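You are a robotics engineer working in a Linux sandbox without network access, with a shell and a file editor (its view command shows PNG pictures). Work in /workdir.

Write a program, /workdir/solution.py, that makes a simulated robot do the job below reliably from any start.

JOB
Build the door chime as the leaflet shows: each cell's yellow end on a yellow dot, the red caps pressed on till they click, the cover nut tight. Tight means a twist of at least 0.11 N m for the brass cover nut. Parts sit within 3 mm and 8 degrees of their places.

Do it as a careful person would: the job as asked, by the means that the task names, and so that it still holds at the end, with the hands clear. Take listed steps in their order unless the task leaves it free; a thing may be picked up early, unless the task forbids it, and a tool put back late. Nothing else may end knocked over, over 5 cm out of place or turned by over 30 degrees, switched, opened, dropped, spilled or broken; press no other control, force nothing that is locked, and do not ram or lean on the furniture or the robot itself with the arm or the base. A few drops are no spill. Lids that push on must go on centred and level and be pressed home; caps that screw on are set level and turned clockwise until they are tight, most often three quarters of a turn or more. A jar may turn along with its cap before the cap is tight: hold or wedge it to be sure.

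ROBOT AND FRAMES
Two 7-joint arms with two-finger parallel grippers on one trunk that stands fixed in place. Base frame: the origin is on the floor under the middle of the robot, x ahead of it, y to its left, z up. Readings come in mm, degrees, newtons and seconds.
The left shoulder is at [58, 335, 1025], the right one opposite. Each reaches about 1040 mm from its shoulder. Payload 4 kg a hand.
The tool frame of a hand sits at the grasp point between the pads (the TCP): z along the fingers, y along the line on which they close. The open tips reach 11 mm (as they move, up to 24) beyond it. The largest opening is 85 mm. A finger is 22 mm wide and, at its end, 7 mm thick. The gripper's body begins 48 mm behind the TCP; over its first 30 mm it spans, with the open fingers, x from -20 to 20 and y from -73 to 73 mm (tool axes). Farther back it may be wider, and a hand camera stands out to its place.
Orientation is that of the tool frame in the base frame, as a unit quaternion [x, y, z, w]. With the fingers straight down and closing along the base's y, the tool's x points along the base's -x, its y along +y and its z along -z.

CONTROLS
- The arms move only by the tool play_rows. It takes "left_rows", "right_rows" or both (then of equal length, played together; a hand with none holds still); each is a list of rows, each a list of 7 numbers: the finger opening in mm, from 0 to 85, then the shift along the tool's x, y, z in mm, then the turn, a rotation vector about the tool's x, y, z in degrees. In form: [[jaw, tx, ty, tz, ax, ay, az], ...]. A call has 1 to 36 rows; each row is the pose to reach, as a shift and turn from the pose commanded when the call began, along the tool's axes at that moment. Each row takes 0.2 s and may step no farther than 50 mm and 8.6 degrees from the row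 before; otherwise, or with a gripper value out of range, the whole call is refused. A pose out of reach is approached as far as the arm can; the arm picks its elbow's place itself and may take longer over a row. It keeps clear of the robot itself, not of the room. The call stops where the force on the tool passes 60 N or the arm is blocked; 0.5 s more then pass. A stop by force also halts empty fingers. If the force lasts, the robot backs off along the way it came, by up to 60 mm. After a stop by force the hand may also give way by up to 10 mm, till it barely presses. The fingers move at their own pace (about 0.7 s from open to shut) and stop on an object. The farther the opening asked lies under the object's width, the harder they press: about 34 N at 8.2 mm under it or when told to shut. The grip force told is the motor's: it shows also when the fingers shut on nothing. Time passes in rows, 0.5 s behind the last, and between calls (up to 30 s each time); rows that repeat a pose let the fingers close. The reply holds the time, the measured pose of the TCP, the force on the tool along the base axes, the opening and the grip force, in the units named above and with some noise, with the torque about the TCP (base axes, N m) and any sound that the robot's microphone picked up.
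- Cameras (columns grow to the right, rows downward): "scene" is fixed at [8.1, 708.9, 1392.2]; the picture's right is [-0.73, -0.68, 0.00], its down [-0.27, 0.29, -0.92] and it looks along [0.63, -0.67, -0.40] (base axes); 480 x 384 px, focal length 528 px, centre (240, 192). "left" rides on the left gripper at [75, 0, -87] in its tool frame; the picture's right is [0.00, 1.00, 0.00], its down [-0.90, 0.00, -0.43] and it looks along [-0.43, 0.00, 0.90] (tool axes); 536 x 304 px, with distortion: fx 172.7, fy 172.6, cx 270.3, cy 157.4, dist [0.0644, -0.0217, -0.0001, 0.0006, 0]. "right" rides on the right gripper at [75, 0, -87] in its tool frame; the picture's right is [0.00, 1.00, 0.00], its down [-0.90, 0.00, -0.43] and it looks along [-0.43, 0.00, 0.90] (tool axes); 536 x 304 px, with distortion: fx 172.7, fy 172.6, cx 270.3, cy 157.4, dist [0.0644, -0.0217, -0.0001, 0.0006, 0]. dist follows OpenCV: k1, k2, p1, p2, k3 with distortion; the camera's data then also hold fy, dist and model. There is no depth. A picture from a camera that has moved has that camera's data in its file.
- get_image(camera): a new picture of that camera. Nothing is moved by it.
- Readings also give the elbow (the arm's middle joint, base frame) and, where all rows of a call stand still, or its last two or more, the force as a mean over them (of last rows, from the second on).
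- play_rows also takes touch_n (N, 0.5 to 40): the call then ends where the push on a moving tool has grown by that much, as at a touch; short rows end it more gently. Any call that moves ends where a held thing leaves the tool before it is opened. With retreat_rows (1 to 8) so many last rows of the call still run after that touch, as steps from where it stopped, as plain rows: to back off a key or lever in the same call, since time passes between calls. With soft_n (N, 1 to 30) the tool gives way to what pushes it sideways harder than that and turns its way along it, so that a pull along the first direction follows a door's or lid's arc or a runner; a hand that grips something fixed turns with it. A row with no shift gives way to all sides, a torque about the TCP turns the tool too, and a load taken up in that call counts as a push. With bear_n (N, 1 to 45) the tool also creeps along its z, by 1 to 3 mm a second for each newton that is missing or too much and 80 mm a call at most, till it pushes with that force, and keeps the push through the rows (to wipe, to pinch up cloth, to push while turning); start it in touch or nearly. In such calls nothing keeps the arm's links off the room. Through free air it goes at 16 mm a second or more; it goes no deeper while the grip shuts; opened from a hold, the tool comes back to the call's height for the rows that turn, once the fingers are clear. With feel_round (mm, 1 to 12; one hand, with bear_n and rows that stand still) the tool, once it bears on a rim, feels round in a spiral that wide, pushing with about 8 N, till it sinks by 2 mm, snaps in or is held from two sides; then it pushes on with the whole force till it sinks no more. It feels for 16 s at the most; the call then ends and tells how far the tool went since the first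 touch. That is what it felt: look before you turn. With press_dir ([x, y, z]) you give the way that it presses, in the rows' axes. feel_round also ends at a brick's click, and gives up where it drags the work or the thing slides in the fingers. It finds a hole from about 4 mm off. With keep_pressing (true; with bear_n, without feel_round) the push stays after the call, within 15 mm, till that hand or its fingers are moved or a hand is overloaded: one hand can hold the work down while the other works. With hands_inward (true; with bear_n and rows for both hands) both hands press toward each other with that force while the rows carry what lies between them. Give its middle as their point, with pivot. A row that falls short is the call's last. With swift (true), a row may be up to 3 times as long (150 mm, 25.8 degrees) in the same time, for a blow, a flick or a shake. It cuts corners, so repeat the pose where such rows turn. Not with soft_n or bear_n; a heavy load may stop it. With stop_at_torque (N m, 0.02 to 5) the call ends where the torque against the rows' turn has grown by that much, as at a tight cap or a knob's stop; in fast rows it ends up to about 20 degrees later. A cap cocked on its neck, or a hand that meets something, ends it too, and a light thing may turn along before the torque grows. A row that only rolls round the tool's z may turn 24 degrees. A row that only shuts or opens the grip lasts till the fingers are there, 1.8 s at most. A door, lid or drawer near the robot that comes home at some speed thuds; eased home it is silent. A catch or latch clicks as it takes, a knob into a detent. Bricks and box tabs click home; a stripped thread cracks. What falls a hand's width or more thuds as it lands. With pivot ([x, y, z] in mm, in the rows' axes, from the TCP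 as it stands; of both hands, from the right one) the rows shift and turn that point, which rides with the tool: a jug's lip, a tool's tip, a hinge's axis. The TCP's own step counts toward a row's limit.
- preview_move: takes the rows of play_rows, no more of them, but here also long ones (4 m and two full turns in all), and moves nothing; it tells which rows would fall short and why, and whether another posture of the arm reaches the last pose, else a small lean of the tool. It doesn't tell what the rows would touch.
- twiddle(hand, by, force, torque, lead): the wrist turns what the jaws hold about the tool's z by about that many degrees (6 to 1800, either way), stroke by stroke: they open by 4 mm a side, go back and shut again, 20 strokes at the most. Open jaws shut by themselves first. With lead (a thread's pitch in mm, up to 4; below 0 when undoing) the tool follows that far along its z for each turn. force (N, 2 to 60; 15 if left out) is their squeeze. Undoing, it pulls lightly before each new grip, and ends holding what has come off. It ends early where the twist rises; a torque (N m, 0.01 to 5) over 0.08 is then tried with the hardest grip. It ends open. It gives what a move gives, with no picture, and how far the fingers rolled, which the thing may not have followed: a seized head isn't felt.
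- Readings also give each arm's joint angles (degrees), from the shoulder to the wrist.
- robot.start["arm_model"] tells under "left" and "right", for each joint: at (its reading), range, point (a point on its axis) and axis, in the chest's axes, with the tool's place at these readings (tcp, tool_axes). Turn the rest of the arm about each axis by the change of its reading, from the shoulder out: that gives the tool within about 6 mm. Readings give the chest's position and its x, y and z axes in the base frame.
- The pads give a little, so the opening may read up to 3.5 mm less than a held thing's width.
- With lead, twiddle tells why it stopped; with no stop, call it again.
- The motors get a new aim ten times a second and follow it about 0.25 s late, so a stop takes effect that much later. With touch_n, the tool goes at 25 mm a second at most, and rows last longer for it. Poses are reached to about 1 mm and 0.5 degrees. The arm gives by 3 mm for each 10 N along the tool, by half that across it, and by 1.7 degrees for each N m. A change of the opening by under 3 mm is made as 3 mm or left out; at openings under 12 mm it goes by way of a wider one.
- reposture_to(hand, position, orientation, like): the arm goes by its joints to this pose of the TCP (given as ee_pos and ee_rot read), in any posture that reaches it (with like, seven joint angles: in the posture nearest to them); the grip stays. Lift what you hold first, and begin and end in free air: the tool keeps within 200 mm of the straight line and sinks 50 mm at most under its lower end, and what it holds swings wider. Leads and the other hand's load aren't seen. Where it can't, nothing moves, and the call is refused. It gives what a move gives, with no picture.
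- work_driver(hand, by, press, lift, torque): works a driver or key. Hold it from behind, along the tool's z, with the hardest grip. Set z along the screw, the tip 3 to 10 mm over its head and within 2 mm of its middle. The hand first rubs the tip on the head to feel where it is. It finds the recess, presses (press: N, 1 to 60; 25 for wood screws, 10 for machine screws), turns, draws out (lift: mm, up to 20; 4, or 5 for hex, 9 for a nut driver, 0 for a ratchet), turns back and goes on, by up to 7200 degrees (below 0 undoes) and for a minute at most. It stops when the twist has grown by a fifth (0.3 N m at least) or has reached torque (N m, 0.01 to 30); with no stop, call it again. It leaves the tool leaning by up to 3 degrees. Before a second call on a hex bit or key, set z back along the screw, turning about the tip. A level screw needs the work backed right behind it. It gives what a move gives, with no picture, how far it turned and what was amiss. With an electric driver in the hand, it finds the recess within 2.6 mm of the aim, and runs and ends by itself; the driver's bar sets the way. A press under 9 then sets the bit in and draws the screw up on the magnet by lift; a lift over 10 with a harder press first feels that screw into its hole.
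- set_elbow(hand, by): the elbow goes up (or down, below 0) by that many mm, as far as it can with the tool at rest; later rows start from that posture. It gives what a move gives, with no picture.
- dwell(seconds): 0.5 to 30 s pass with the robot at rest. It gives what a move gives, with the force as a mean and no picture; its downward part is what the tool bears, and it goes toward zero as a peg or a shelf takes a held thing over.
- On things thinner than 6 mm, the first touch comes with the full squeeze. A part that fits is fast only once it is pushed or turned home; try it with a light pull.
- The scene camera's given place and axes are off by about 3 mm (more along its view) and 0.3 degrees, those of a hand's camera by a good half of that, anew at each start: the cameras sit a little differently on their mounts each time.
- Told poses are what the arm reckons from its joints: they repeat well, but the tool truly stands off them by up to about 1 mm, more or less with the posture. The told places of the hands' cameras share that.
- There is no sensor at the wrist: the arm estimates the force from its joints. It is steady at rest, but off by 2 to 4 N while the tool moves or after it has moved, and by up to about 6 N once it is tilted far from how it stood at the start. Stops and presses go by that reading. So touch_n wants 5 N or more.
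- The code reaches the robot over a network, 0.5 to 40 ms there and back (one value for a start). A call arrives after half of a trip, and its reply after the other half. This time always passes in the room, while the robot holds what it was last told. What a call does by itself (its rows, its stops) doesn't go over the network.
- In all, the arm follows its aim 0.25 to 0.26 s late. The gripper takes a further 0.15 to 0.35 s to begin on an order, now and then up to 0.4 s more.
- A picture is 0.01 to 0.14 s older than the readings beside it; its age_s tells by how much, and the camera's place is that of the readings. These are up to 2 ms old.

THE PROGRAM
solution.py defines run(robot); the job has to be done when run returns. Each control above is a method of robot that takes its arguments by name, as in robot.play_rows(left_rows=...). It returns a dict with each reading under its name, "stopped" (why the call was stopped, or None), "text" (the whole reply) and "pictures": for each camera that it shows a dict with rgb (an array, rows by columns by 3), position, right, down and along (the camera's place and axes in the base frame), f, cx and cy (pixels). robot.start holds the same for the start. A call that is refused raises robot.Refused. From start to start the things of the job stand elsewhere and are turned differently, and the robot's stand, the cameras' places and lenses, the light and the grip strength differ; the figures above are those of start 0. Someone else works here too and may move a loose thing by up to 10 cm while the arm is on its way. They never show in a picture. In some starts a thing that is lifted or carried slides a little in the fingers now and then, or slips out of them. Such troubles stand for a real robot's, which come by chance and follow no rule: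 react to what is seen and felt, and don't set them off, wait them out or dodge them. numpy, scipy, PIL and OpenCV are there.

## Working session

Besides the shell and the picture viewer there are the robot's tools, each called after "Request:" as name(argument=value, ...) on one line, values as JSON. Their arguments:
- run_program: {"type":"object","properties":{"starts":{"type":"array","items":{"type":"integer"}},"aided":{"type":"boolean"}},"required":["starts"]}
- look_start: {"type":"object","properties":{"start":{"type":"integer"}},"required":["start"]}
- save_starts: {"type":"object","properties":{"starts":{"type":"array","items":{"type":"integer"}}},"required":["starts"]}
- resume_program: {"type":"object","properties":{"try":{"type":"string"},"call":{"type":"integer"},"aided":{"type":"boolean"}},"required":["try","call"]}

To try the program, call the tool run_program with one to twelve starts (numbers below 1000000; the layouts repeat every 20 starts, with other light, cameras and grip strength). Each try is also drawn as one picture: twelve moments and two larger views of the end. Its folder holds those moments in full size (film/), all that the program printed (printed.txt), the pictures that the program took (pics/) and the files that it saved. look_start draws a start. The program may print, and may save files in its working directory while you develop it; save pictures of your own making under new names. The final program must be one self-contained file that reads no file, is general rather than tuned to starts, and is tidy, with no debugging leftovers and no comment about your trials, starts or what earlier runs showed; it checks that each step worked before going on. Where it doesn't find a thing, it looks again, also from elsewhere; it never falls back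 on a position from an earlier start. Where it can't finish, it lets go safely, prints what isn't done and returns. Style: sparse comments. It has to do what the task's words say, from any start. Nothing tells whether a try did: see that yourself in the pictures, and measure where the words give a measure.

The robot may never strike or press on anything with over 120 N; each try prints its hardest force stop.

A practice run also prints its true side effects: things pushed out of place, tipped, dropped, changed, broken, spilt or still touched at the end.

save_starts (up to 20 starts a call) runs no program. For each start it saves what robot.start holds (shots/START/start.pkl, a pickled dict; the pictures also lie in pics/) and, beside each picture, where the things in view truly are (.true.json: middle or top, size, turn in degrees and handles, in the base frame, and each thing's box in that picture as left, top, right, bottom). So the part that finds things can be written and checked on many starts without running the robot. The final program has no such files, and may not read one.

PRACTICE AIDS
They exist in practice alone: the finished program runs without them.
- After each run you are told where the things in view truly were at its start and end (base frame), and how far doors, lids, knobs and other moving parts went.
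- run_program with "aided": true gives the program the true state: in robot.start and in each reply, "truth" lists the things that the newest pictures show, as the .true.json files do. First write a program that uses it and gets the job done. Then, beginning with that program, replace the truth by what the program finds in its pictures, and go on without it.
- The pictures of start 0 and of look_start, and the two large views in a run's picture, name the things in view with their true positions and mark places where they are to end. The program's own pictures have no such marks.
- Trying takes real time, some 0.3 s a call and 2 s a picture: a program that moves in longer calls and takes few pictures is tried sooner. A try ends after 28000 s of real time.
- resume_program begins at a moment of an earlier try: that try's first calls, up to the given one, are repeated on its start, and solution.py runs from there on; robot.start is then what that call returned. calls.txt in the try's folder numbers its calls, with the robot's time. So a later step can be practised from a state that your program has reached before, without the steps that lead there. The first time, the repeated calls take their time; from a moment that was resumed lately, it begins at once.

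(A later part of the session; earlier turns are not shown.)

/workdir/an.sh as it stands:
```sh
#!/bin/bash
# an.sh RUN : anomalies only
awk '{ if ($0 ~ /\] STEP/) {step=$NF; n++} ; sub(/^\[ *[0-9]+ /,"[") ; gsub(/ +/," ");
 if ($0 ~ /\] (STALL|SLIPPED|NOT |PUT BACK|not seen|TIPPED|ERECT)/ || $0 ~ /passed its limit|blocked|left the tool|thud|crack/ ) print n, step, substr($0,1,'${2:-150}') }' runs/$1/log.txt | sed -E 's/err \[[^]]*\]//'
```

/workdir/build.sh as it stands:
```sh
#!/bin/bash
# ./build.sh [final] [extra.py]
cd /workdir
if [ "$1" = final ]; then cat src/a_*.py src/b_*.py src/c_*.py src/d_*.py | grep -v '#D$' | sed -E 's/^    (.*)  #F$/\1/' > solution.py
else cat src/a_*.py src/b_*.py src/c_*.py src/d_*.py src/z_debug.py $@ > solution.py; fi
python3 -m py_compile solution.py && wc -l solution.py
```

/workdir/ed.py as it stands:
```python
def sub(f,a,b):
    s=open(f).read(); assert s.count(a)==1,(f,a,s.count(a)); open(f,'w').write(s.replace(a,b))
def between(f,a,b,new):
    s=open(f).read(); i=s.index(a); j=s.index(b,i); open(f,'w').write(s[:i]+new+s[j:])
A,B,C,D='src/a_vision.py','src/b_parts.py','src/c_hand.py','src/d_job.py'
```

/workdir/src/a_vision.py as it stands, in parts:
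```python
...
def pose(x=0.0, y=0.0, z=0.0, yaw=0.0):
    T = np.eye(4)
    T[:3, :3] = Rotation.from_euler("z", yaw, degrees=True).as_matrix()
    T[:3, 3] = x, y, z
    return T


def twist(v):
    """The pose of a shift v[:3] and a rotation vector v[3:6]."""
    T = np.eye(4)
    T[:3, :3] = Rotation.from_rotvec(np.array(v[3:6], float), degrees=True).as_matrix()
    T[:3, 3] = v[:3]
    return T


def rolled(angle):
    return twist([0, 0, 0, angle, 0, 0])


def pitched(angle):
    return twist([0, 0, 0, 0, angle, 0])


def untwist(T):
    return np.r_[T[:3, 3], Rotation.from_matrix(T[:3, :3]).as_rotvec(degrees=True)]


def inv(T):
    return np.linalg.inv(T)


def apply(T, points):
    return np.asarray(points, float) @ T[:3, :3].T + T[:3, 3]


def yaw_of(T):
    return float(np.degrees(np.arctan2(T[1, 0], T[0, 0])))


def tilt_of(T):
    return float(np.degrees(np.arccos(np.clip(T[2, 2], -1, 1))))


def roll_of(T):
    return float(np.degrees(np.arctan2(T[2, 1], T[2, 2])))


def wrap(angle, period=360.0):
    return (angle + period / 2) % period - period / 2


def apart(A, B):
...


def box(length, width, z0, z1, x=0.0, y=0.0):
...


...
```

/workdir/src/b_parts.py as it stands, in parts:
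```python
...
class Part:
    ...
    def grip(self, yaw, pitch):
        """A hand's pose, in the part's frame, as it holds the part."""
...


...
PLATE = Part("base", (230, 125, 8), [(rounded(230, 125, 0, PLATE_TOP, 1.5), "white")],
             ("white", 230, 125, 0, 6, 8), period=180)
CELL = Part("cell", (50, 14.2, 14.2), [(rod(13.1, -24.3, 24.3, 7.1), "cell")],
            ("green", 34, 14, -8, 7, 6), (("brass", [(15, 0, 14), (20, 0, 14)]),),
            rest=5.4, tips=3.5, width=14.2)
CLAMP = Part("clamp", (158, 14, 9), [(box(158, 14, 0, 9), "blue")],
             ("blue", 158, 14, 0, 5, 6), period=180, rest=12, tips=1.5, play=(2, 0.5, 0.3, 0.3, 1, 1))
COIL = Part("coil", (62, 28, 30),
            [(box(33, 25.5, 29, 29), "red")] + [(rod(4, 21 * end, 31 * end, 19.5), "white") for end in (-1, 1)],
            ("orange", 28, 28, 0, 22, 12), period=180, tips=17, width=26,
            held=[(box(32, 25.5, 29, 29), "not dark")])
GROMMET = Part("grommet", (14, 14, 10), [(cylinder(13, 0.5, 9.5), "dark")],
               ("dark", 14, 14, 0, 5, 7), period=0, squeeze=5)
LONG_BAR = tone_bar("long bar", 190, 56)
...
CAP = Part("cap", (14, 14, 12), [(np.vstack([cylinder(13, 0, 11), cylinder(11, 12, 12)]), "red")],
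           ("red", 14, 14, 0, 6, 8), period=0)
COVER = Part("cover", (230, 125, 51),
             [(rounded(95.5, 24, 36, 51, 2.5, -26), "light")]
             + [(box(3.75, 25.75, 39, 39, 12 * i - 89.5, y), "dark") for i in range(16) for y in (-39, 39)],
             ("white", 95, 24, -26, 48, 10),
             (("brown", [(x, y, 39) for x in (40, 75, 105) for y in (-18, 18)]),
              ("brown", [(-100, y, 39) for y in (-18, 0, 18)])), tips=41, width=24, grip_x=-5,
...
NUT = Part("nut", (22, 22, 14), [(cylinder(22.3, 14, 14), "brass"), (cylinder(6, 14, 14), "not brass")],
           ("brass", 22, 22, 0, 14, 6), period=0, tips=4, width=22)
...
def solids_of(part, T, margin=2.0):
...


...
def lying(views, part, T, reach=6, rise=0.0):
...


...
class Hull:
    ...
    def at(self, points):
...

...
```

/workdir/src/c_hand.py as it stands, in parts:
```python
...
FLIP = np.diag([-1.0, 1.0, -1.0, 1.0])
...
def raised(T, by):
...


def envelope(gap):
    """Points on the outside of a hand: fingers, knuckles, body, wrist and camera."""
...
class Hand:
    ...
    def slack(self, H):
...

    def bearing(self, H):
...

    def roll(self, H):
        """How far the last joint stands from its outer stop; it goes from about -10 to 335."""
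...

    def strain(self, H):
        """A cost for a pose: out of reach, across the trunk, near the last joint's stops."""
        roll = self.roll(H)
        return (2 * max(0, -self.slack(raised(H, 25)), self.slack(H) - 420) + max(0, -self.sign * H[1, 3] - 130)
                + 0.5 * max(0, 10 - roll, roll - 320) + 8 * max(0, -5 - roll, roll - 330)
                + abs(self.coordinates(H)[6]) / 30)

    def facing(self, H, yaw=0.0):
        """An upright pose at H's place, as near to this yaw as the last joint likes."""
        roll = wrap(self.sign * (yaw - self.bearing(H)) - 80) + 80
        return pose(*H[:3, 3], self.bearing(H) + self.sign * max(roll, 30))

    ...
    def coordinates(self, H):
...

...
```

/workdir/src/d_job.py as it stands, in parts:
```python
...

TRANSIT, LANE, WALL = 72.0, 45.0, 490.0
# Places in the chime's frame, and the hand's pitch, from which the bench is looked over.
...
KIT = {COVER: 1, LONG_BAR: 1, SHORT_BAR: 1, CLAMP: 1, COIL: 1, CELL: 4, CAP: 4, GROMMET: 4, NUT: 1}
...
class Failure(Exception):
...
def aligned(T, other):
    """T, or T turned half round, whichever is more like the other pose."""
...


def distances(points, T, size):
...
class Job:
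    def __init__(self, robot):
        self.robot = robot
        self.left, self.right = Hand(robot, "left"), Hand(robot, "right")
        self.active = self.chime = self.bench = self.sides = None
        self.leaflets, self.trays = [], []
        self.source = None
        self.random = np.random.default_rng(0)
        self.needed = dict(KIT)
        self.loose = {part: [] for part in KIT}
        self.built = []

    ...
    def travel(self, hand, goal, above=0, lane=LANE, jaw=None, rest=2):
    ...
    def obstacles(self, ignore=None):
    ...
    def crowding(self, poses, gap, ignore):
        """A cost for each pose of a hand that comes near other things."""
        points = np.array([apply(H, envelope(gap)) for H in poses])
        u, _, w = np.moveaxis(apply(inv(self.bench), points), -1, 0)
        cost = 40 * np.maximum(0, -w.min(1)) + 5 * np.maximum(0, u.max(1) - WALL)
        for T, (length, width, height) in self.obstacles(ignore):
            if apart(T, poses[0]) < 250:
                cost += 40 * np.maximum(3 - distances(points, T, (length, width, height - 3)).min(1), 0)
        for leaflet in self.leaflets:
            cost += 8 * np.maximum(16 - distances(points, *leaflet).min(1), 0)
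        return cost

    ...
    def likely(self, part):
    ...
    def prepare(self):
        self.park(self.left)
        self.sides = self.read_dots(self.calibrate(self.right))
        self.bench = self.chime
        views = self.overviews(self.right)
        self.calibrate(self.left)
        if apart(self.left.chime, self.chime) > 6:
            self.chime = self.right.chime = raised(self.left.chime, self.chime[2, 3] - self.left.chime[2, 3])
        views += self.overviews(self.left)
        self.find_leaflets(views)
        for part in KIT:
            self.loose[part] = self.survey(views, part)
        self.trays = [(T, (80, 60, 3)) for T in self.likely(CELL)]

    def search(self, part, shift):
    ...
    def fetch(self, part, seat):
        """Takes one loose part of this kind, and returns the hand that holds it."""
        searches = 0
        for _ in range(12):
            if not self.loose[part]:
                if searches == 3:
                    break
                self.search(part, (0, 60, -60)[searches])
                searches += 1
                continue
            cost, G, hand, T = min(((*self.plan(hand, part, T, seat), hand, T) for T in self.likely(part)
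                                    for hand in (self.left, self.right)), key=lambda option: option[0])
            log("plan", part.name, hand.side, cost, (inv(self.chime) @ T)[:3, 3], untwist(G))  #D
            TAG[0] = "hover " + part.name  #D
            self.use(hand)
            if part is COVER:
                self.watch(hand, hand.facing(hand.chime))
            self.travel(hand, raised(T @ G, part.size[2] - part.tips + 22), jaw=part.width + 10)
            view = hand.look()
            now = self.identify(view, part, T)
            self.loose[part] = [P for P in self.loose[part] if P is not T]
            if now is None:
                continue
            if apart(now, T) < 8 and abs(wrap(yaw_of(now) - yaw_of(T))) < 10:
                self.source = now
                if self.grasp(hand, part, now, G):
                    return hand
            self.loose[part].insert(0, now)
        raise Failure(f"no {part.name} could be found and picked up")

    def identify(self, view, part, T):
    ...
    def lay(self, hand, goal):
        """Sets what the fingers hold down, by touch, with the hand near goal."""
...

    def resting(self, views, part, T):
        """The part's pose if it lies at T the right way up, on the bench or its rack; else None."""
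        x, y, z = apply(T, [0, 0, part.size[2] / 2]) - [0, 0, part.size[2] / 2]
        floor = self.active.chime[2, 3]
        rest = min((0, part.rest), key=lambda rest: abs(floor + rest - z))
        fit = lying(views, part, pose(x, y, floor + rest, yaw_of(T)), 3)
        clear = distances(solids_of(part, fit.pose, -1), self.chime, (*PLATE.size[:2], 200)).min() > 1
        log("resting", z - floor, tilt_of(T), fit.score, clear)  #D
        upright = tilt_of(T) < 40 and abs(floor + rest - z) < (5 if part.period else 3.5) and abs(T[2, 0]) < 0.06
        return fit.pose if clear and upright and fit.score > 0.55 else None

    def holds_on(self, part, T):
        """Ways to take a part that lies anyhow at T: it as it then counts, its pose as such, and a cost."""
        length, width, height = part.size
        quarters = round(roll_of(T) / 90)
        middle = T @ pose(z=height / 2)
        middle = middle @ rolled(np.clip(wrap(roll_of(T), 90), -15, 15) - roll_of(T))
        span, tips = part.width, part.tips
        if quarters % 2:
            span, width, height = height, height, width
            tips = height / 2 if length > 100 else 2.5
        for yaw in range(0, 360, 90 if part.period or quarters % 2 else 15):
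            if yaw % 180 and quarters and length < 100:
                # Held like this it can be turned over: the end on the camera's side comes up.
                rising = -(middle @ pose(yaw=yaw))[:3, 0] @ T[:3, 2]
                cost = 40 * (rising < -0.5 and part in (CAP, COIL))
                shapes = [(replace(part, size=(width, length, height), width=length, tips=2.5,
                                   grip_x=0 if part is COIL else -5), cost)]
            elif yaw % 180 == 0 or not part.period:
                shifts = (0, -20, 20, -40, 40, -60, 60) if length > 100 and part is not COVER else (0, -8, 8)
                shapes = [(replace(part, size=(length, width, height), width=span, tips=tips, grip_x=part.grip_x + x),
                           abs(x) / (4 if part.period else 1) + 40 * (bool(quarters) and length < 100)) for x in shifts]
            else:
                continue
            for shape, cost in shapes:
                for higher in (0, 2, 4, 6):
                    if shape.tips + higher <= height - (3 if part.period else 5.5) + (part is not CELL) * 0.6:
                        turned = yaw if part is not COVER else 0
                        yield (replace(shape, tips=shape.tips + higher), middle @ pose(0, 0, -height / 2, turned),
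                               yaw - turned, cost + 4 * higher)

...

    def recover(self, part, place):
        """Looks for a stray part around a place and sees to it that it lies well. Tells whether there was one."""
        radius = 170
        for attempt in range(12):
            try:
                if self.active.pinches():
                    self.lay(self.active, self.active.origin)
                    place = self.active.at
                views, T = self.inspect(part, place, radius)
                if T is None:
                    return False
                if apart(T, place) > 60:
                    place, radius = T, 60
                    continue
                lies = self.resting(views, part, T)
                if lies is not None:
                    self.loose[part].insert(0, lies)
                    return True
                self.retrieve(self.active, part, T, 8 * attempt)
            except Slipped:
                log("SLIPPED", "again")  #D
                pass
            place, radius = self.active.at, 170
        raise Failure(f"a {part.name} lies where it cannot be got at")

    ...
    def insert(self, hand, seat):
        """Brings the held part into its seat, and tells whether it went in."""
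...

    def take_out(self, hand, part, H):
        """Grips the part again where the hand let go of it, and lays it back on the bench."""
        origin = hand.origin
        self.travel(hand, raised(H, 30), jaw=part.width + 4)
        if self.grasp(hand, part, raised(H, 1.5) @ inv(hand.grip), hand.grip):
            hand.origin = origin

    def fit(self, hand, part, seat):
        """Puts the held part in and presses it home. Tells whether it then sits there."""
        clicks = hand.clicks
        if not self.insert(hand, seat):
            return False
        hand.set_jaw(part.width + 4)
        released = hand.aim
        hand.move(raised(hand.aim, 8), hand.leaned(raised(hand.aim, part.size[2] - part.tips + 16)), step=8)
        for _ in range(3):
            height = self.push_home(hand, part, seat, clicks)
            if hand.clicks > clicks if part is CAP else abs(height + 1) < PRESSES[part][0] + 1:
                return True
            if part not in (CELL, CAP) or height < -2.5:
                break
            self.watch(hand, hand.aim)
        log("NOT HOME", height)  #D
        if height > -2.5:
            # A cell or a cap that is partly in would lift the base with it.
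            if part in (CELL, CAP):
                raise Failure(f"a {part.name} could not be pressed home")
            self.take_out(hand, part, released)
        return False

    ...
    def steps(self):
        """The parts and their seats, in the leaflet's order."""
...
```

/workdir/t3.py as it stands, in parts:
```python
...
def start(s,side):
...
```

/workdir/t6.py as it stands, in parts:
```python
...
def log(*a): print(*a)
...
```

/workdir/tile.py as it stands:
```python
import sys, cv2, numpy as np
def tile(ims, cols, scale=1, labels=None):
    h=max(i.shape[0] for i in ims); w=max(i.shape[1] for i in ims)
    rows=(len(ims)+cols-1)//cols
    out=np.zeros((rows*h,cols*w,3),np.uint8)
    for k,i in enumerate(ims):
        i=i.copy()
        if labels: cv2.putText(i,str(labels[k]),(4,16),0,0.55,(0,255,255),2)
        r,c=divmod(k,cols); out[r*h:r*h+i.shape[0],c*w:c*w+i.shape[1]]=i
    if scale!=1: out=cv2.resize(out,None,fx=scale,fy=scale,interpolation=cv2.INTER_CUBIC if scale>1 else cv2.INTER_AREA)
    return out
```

```bash
cd /workdir && cat > e.py <<'EOF'
from ed import *
between(D,"    def resting(self","    def recover(self",'''    def resting(self, views, part, T):
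        """The part's pose if it lies at T ready to be taken: upright, on the bench or its rack. Else None."""
        length, _, height = part.size
        x, y, z = apply(T, [0, 0, height / 2]) - [0, 0, height / 2]
        level = min(self.active.chime[2, 3] + np.array([0, part.rest]), key=lambda level: abs(level - z))
        fit = lying(views, part, pose(x, y, level, yaw_of(T)), 3)
        off_base = distances(solids_of(part, fit.pose, -1), self.chime, (*PLATE.size[:2], 200)).min() > 1
        crowded = self.crowding([fit.pose @ part.grip(yaw, 0) for yaw in part.turns], part.width + 10, None).min()
        log("resting", z - level, tilt_of(T), T[2, 0] * length / 2, fit.score, off_base, crowded)  #D
        flat = tilt_of(T) < 40 and abs(z - level) < 2.5 + length / 60 and abs(T[2, 0]) * length < 8
        return fit.pose if flat and off_base and crowded < 100 and fit.score > 0.55 else None

    def ways_to_hold(self, part, T):
        """For a part that lies anyhow at T: stand-ins for it as it lies, their poses, and a cost for each."""
        length, width, height = part.size
        quarters = round(roll_of(T) / 90)
        middle = T @ pose(z=height / 2) @ rolled(np.clip(wrap(roll_of(T), 90), -15, 15) - roll_of(T))
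        tipped = bool(quarters) and length < 100
        if quarters % 2:
            width, height = height, width
            part = replace(part, size=(length, width, height), width=width, tips=height / 2 if length > 100 else 2.5)
        for yaw in range(0, 360, 90 if part.period or quarters % 2 else 15):
            P = middle @ pose(0, 0, -height / 2, yaw)
            if tipped and yaw % 180:
                # Held like this it can be set up: the end on the camera's side will be the top.
                wrong_end = P[:3, 0] @ T[:3, 2] > 0.5 and part.name in (CAP.name, COIL.name)
                across = replace(part, size=(width, length, height), width=length, tips=2.5)
                yield replace(across, grip_x=0 if part.period else -5), P, 40 * wrong_end
                yield across, P, 40 * wrong_end + 20
            elif not part.period:
                yield part, P, 40 * tipped
            elif yaw % 180 == 0:
                for x in np.arange(-3, 4) * min(length / 8, 20) if part.rest else [0]:
                    yield replace(part, grip_x=part.grip_x * (-1 if yaw else 1) + x), P, 40 * tipped + abs(x) / 3

    def set_down(self, hand, tip):
        """The hand's pose that lays its load, tipped like this, on a roomy spot of the bench."""
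        length, width, height = hand.load.size
        load = apply(inv(hand.grip), np.vstack([box(k * length, width, 0, height) for k in (1, 0.7, 0.4, 0.1)]))
        H = tip @ hand.grip
        H = raised(H, 0.5 - apply(H, np.vstack([load, envelope(hand.load.width)]))[:, 2].min())
        goals = [self.bench @ pose(u, v, 0, yaw) @ H
                 for u in range(-300, 220, 25) for v in (-95, -75, -55, -35) for yaw in range(0, 360, 18)]
        points = np.array([apply(H, load) for H in goals])
        room = [distances(points, T, size).min(1) for T, size in self.obstacles() + self.racks]
        room = np.min(room + [np.maximum(apply(inv(self.bench), points)[..., 1].min(1) - EDGE, 0)], axis=0)
        costs = 900 / (room + 3) + self.crowding(goals, hand.load.width + 10, None) + [hand.strain(H) for H in goals]
        log("release", costs.min(), room[costs.argmin()], untwist(inv(self.bench) @ goals[costs.argmin()])[:3], hand.roll(goals[costs.argmin()]), tilt_of(tip))  #D
        return goals[costs.argmin()]

    def retrieve(self, hand, part, T, daring):
        """Picks up a part however it lies, and lays it on the bench, turned towards the right way up."""
        options = []
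        for shape, P, cost in self.ways_to_hold(part, T):
            curved = part is CELL or not part.period and tilt_of(T) > 45
            highest = shape.size[2] / 2 + 2.5 if curved else shape.size[2] - 2.5
            for tips in np.arange(shape.tips, min(highest, shape.tips + 7), 1.5):
                stand_in = replace(shape, tips=tips)
                H = P @ stand_in.grip(0, 0)
                options.append((cost + 4 * (tips - shape.tips) + hand.strain(H) + self.random.uniform(0, daring)
                                + self.crowding([H], shape.width + 7, None)[0], stand_in, P))
        cost, shape, P = min(options, key=lambda option: option[0])
        log("RETRIEVE", part.name, cost, shape.width, shape.tips, shape.grip_x, untwist(inv(self.chime) @ P))  #D
        G = shape.grip(0, 0)
        self.travel(hand, raised(P @ G, shape.size[2] - shape.tips + 22), above=15, jaw=shape.width + 7)
        if not self.grasp(hand, shape, P, G):
            return
        x, y, z = hand.at[:3, :3].T @ T[:3, 2]
        if part is COVER:
            goal = aligned(self.source, P) @ hand.grip
        elif shape.size[0] > 100:
            goal = self.set_down(hand, rolled((abs(y) > 0.7) * (48 if part is CLAMP else 22)))
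        else:
            goal = self.set_down(hand, pitched(58 * (z < 0.7 and abs(y) < 0.7)))
        self.lay(hand, goal)

''')
sub(D,"TRANSIT, LANE, WALL = 72.0, 45.0, 490.0","TRANSIT, LANE, EDGE, WALL = 72.0, 45.0, -135.0, 490.0")
sub(D,"self.leaflets, self.trays = [], []","self.leaflets, self.racks = [], []")
sub(D,"        self.trays = [(T, (80, 60, 3)) for T in self.likely(CELL)]\n","        self.racks = [(T, (max(p.size[0], 80), 60, 3)) for p in KIT if p.rest for T in self.likely(p)]\n")
sub(D,"if apart(T, poses[0]) < 250:","if np.linalg.norm(points[:, 0] - T[:3, 3], axis=1).min() < 250:")
between(D,"    def take_out(self","    def fit(self","")
sub(D,"        released = hand.aim\n","")
sub(D,'''        if height > -2.5:
            # A cell or a cap that is partly in would lift the base with it.
            if part in (CELL, CAP):
                raise Failure(f"a {part.name} could not be pressed home")
            self.take_out(hand, part, released)
''','''        if part in (CELL, CAP) and -2.5 < height < 5:
            # Partly in, it would lift the base with it if it were taken out.
            raise Failure(f"a {part.name} could not be pressed home")
''')
sub(D,'''                if self.grasp(hand, part, now, G):
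                    return hand
            self.loose[part].insert(0, now)''','''                if self.grasp(hand, part, now, G):
                    return hand
                self.recover(part, now)
            else:
                self.loose[part].insert(0, now)''')
between(C,'''        roll = self.roll(H)
        return (2''',"    def facing",'''        roll, bearing = self.roll(H), np.radians(self.bearing(H))
        wrist_out = H[:2, 2] @ [np.cos(bearing), np.sin(bearing)]
        steep = max(0, tilt_of(H) - 25) / 30
        return (2 * max(0, -self.slack(raised(H, 25)), self.slack(H) - 400) + max(0, -self.sign * H[1, 3] - 130)
                + 0.5 * max(0, 10 - roll, roll - 320) + 8 * max(0, -5 - roll, roll - 330)
                + steep * max(0, 100 * wrist_out + 25, 60 - roll, roll - 250) + abs(self.coordinates(H)[6]) / 30)

''')
sub(C,"near the last joint's stops.","near the wrist's stops.")
EOF
python3 e.py && cat > xinj.py <<'EOF'

import random
class Proxy:
    """practice only: opens the fingers in mid-carry"""
    def __init__(s, r): s.r = r; s.job = None; s.arm = False; s.rng = random.Random(int(r.start['pictures']['scene']['rgb'].astype(int).sum())); s.over = 0.55
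    def __getattr__(s, n): return getattr(s.r, n)
    def play_rows(s, **k):
        key = next(n for n in k if n.endswith('_rows')); h = s.job and s.job.active
        if s.arm and h and h.load and len(k[key]) > 5 and 'touch_n' not in k:
            P = [apply(inv(h.chime) @ h.aim @ FLIP @ twist(r[1:]) @ FLIP, [0, 0, 0]) for r in k[key]]
            idx = [i for i, p in enumerate(P[:-2]) if i > 0]
            on = [i for i in idx if abs(P[i][0]) < 150 and abs(P[i][1]) < 70]
            i = max(s.rng.choice(on if on and s.rng.random() < s.over else idx) - 2, 0); s.arm = False
            log('INJECT', h.load.name, P[i])
            k[key] = [r if n < i else [h.load.width + 8] + r[1:] for n, r in enumerate(k[key])][:i + 5]
        return s.r.play_rows(**k)
RATE = {'cell': 0.15, 'grommet': 0.25, 'cap': 0.3, 'coil': 0.5, 'clamp': 0.4, 'long bar': 0.3, 'short bar': 0.3, 'cover': 0.4, 'nut': 0.5}
_fetch, _run, _install = Job.fetch, run, Job.install
def fetch(self, part, seat):
    hand = _fetch(self, part, seat)
    self.robot.job = self
    self.robot.arm = self.fresh and self.robot.rng.random() < RATE[part.name]; self.fresh = False
    return hand
def install(self, part, seat):
    self.fresh = True
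    _install(self, part, seat)
Job.fetch, Job.install = fetch, install
def run(robot): _run(Proxy(robot))
EOF
sed -i 's/SLIPPED|NOT |PUT BACK|not seen|TIPPED|ERECT/SLIPPED|NOT |not seen|RETRIEVE|INJECT/; s/(STALL|/(/' an.sh; ./build.sh xinj.py && cat > t28.py <<'EOF'
# offline smoke test of the planners
from t6 import *
import types
st=pickle.load(open(glob.glob('shots/*/start.pkl')[0],'rb'))
job=Job(types.SimpleNamespace(start=st)); job.chime=job.bench=pose(525,20,905,-90); job.sides=[1,-1,1,-1]
job.built=job.steps()[:6]; job.racks=[(job.bench@pose(u,40,5.4),(80,60,3)) for u in (-160,-205,-250,-295)]
job.source=job.bench@pose(240,200)
for h in (job.left,job.right): h.chime=job.chime
job.travel=lambda *a,**k:None; job.lay=lambda h,g: print('   lay tilt',round(tilt_of(g)),'slack',round(h.slack(g)))
def grasp(hand,part,T,G): hand.at=T@G; hand.load=part; hand.grip=G; return True
job.grasp=grasp
for part,T in [(CAP,pose(-150,-20,7,30)@rolled(90)@pose(z=-6)),(CAP,pose(-150,-20,6)@rolled(180)@pose(z=-6)),(GROMMET,pose(-20,40,8)),(COIL,pose(150,-20,14,30)@rolled(90)@pose(z=-15)),(CLAMP,pose(200,-80,7)@rolled(90)@pose(z=-4.5)),(LONG_BAR,pose(0,36,18)@rolled(80)@pose(z=-2)),(CELL,pose(-130,0,4,20)@pitched(-10)),(NUT,pose(200,-60,11)@rolled(90)@pose(z=-7)),(COVER,pose(100,0,30)@pitched(-15))]:
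    t0=time.time(); job.retrieve(job.left if T[0,3]<0 else job.right,part,job.chime@T,0); print('   ',round(time.time()-t0,1),'s')
EOF
python3 t28.py | sed 's/  */ /g'
```

```text
1546 solution.py
RETRIEVE cap 0.9999999999999998 14 2.5 -5 [-150. -20. 0. 0. 0. 120.]
release 18.499369644797927 57.40524005082541 [-268.85 -61.13 23.87] 114.48490394263325 58.00000000000001
 lay tilt 58 slack 332
 0.7 s
RETRIEVE cap 2.3684757858670006e-16 14 2.5 -5 [-150. -20. 0. 0. 0. 90.]
release 18.516931447779516 57.334124558437324 [-268.85 -61.13 24.72] 114.48490394263325 58.00000000000001
 lay tilt 58 slack 332
 0.8 s
RETRIEVE grommet 120.0 14.0 1.5 0.0 [-20. 40. 8. 0. 0. 90.]
release 14.744911847904392 58.038004789965 [-225. -55. 26.] 12.319597790345597 0.0
 lay tilt 0 slack 248
 0.7 s
RETRIEVE coil 40.29247859772992 62 7.0 0 [150. -20. 0. 0. 0. 120.]
release 17.723579747664147 60.72322145515892 [220.23 -41.57 26.51] 125.57354284925145 58.00000000000001
 lay tilt 58 slack 352
 0.7 s
RETRIEVE clamp 2.999999999999999 9 7.0 0.0 [200. -80. 0. 0. 0. 0.]
release 162.04990500040392 26.584884714701616 [-100. -118.04 25.11] 142.5056490939367 48.00000000000001
 lay tilt 48 slack 238
 0.7 s
RETRIEVE long bar 27.0 4 16.0 0.0 [ 0. 34.26 8.15 -10. 0. 0. ]
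release 29.749385840619706 30.645632290866445 [ 100. -109.98 38.34] 125.52889430471919 21.999999999999996
 lay tilt 22 slack 315
 0.7 s
RETRIEVE cell 3.666666666666667 14.2 3.5 0.0 [-130. 0. 4. 13.95 2.46 -159.45]
release 17.728270690851208 58.10697032198458 [-300. -55. 28.] 92.0845849146185 0.0
 lay tilt 0 slack 255
 0.7 s
RETRIEVE nut 3.552713678800501e-16 22 2.5 -5 [200. -60. 0. 0. 0. 90.]
release 13.66248574635738 81.4080847008369 [219.7 -35. 24.65] 107.38588632726666 58.00000000000001
 lay tilt 58 slack 266
 0.7 s
RETRIEVE cover 3.0 24 41.0 -5 [100. 0. 30. 0. -15. 0.]
 lay tilt 0 slack -2
 0.0 s
```

```bash
cd /workdir && cat > e.py <<'EOF'
from ed import *
between(D,"            if tipped and yaw % 180:","    def set_down(self",'''            shape, cost = replace(part, grip_x=part.grip_x * (-1 if yaw else 1)), 40 * tipped
            if tipped and yaw % 180:
                # Held like this it can be set up: the end on the camera's side will be the top.
                shape = replace(part, size=(width, length, height), width=length, tips=2.5, grip_x=-4 * (not part.period))
                cost = 40 * (P[:3, 0] @ T[:3, 2] > 0.5 and part.name in (CAP.name, COIL.name))
            elif part.period and yaw % 180:
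                continue
            for x in np.arange(-3, 4) * min(length / 8, 20) if part.rest else (-6, -3, 0, 3, 6):
                if part.period or abs(shape.grip_x + x) < 8:
                    yield replace(shape, grip_x=shape.grip_x + x), P, cost + abs(x) * (0.3 if part.rest else 2)

''')
EOF
python3 e.py && python3 t28.py | sed 's/  */ /g' | grep RETR && ./build.sh xinj.py && cp -r src src_023
```

```text
RETRIEVE cap 1.0000000000000002 14 2.5 -4 [-150. -20. 0. 0. 0. 120.]
RETRIEVE cap 2.3684757858670006e-16 14 2.5 -4 [-150. -20. 0. 0. 0. 90.]
RETRIEVE grommet 6.000000000000001 14.0 1.5 3.0 [-20. 40. 8. 0. 0. 90.]
RETRIEVE coil 35.90803418329028 62 7.0 -3 [150. -20. 0. 0. 0. 120.]
RETRIEVE clamp 2.999999999999999 9 7.0 0.0 [200. -80. 0. 0. 0. 0.]
RETRIEVE long bar 27.0 4 16.0 0.0 [ 0. 34.26 8.15 -10. 0. 0. ]
RETRIEVE cell 3.666666666666667 14.2 3.5 0.0 [-130. 0. 4. 13.95 2.46 -159.45]
RETRIEVE nut 3.552713678800501e-16 22 2.5 -4 [200. -60. 0. 0. 0. 90.]
RETRIEVE cover 3.0 24 41.0 -5 [100. 0. 30. 0. -15. 0.]
1545 solution.py
```

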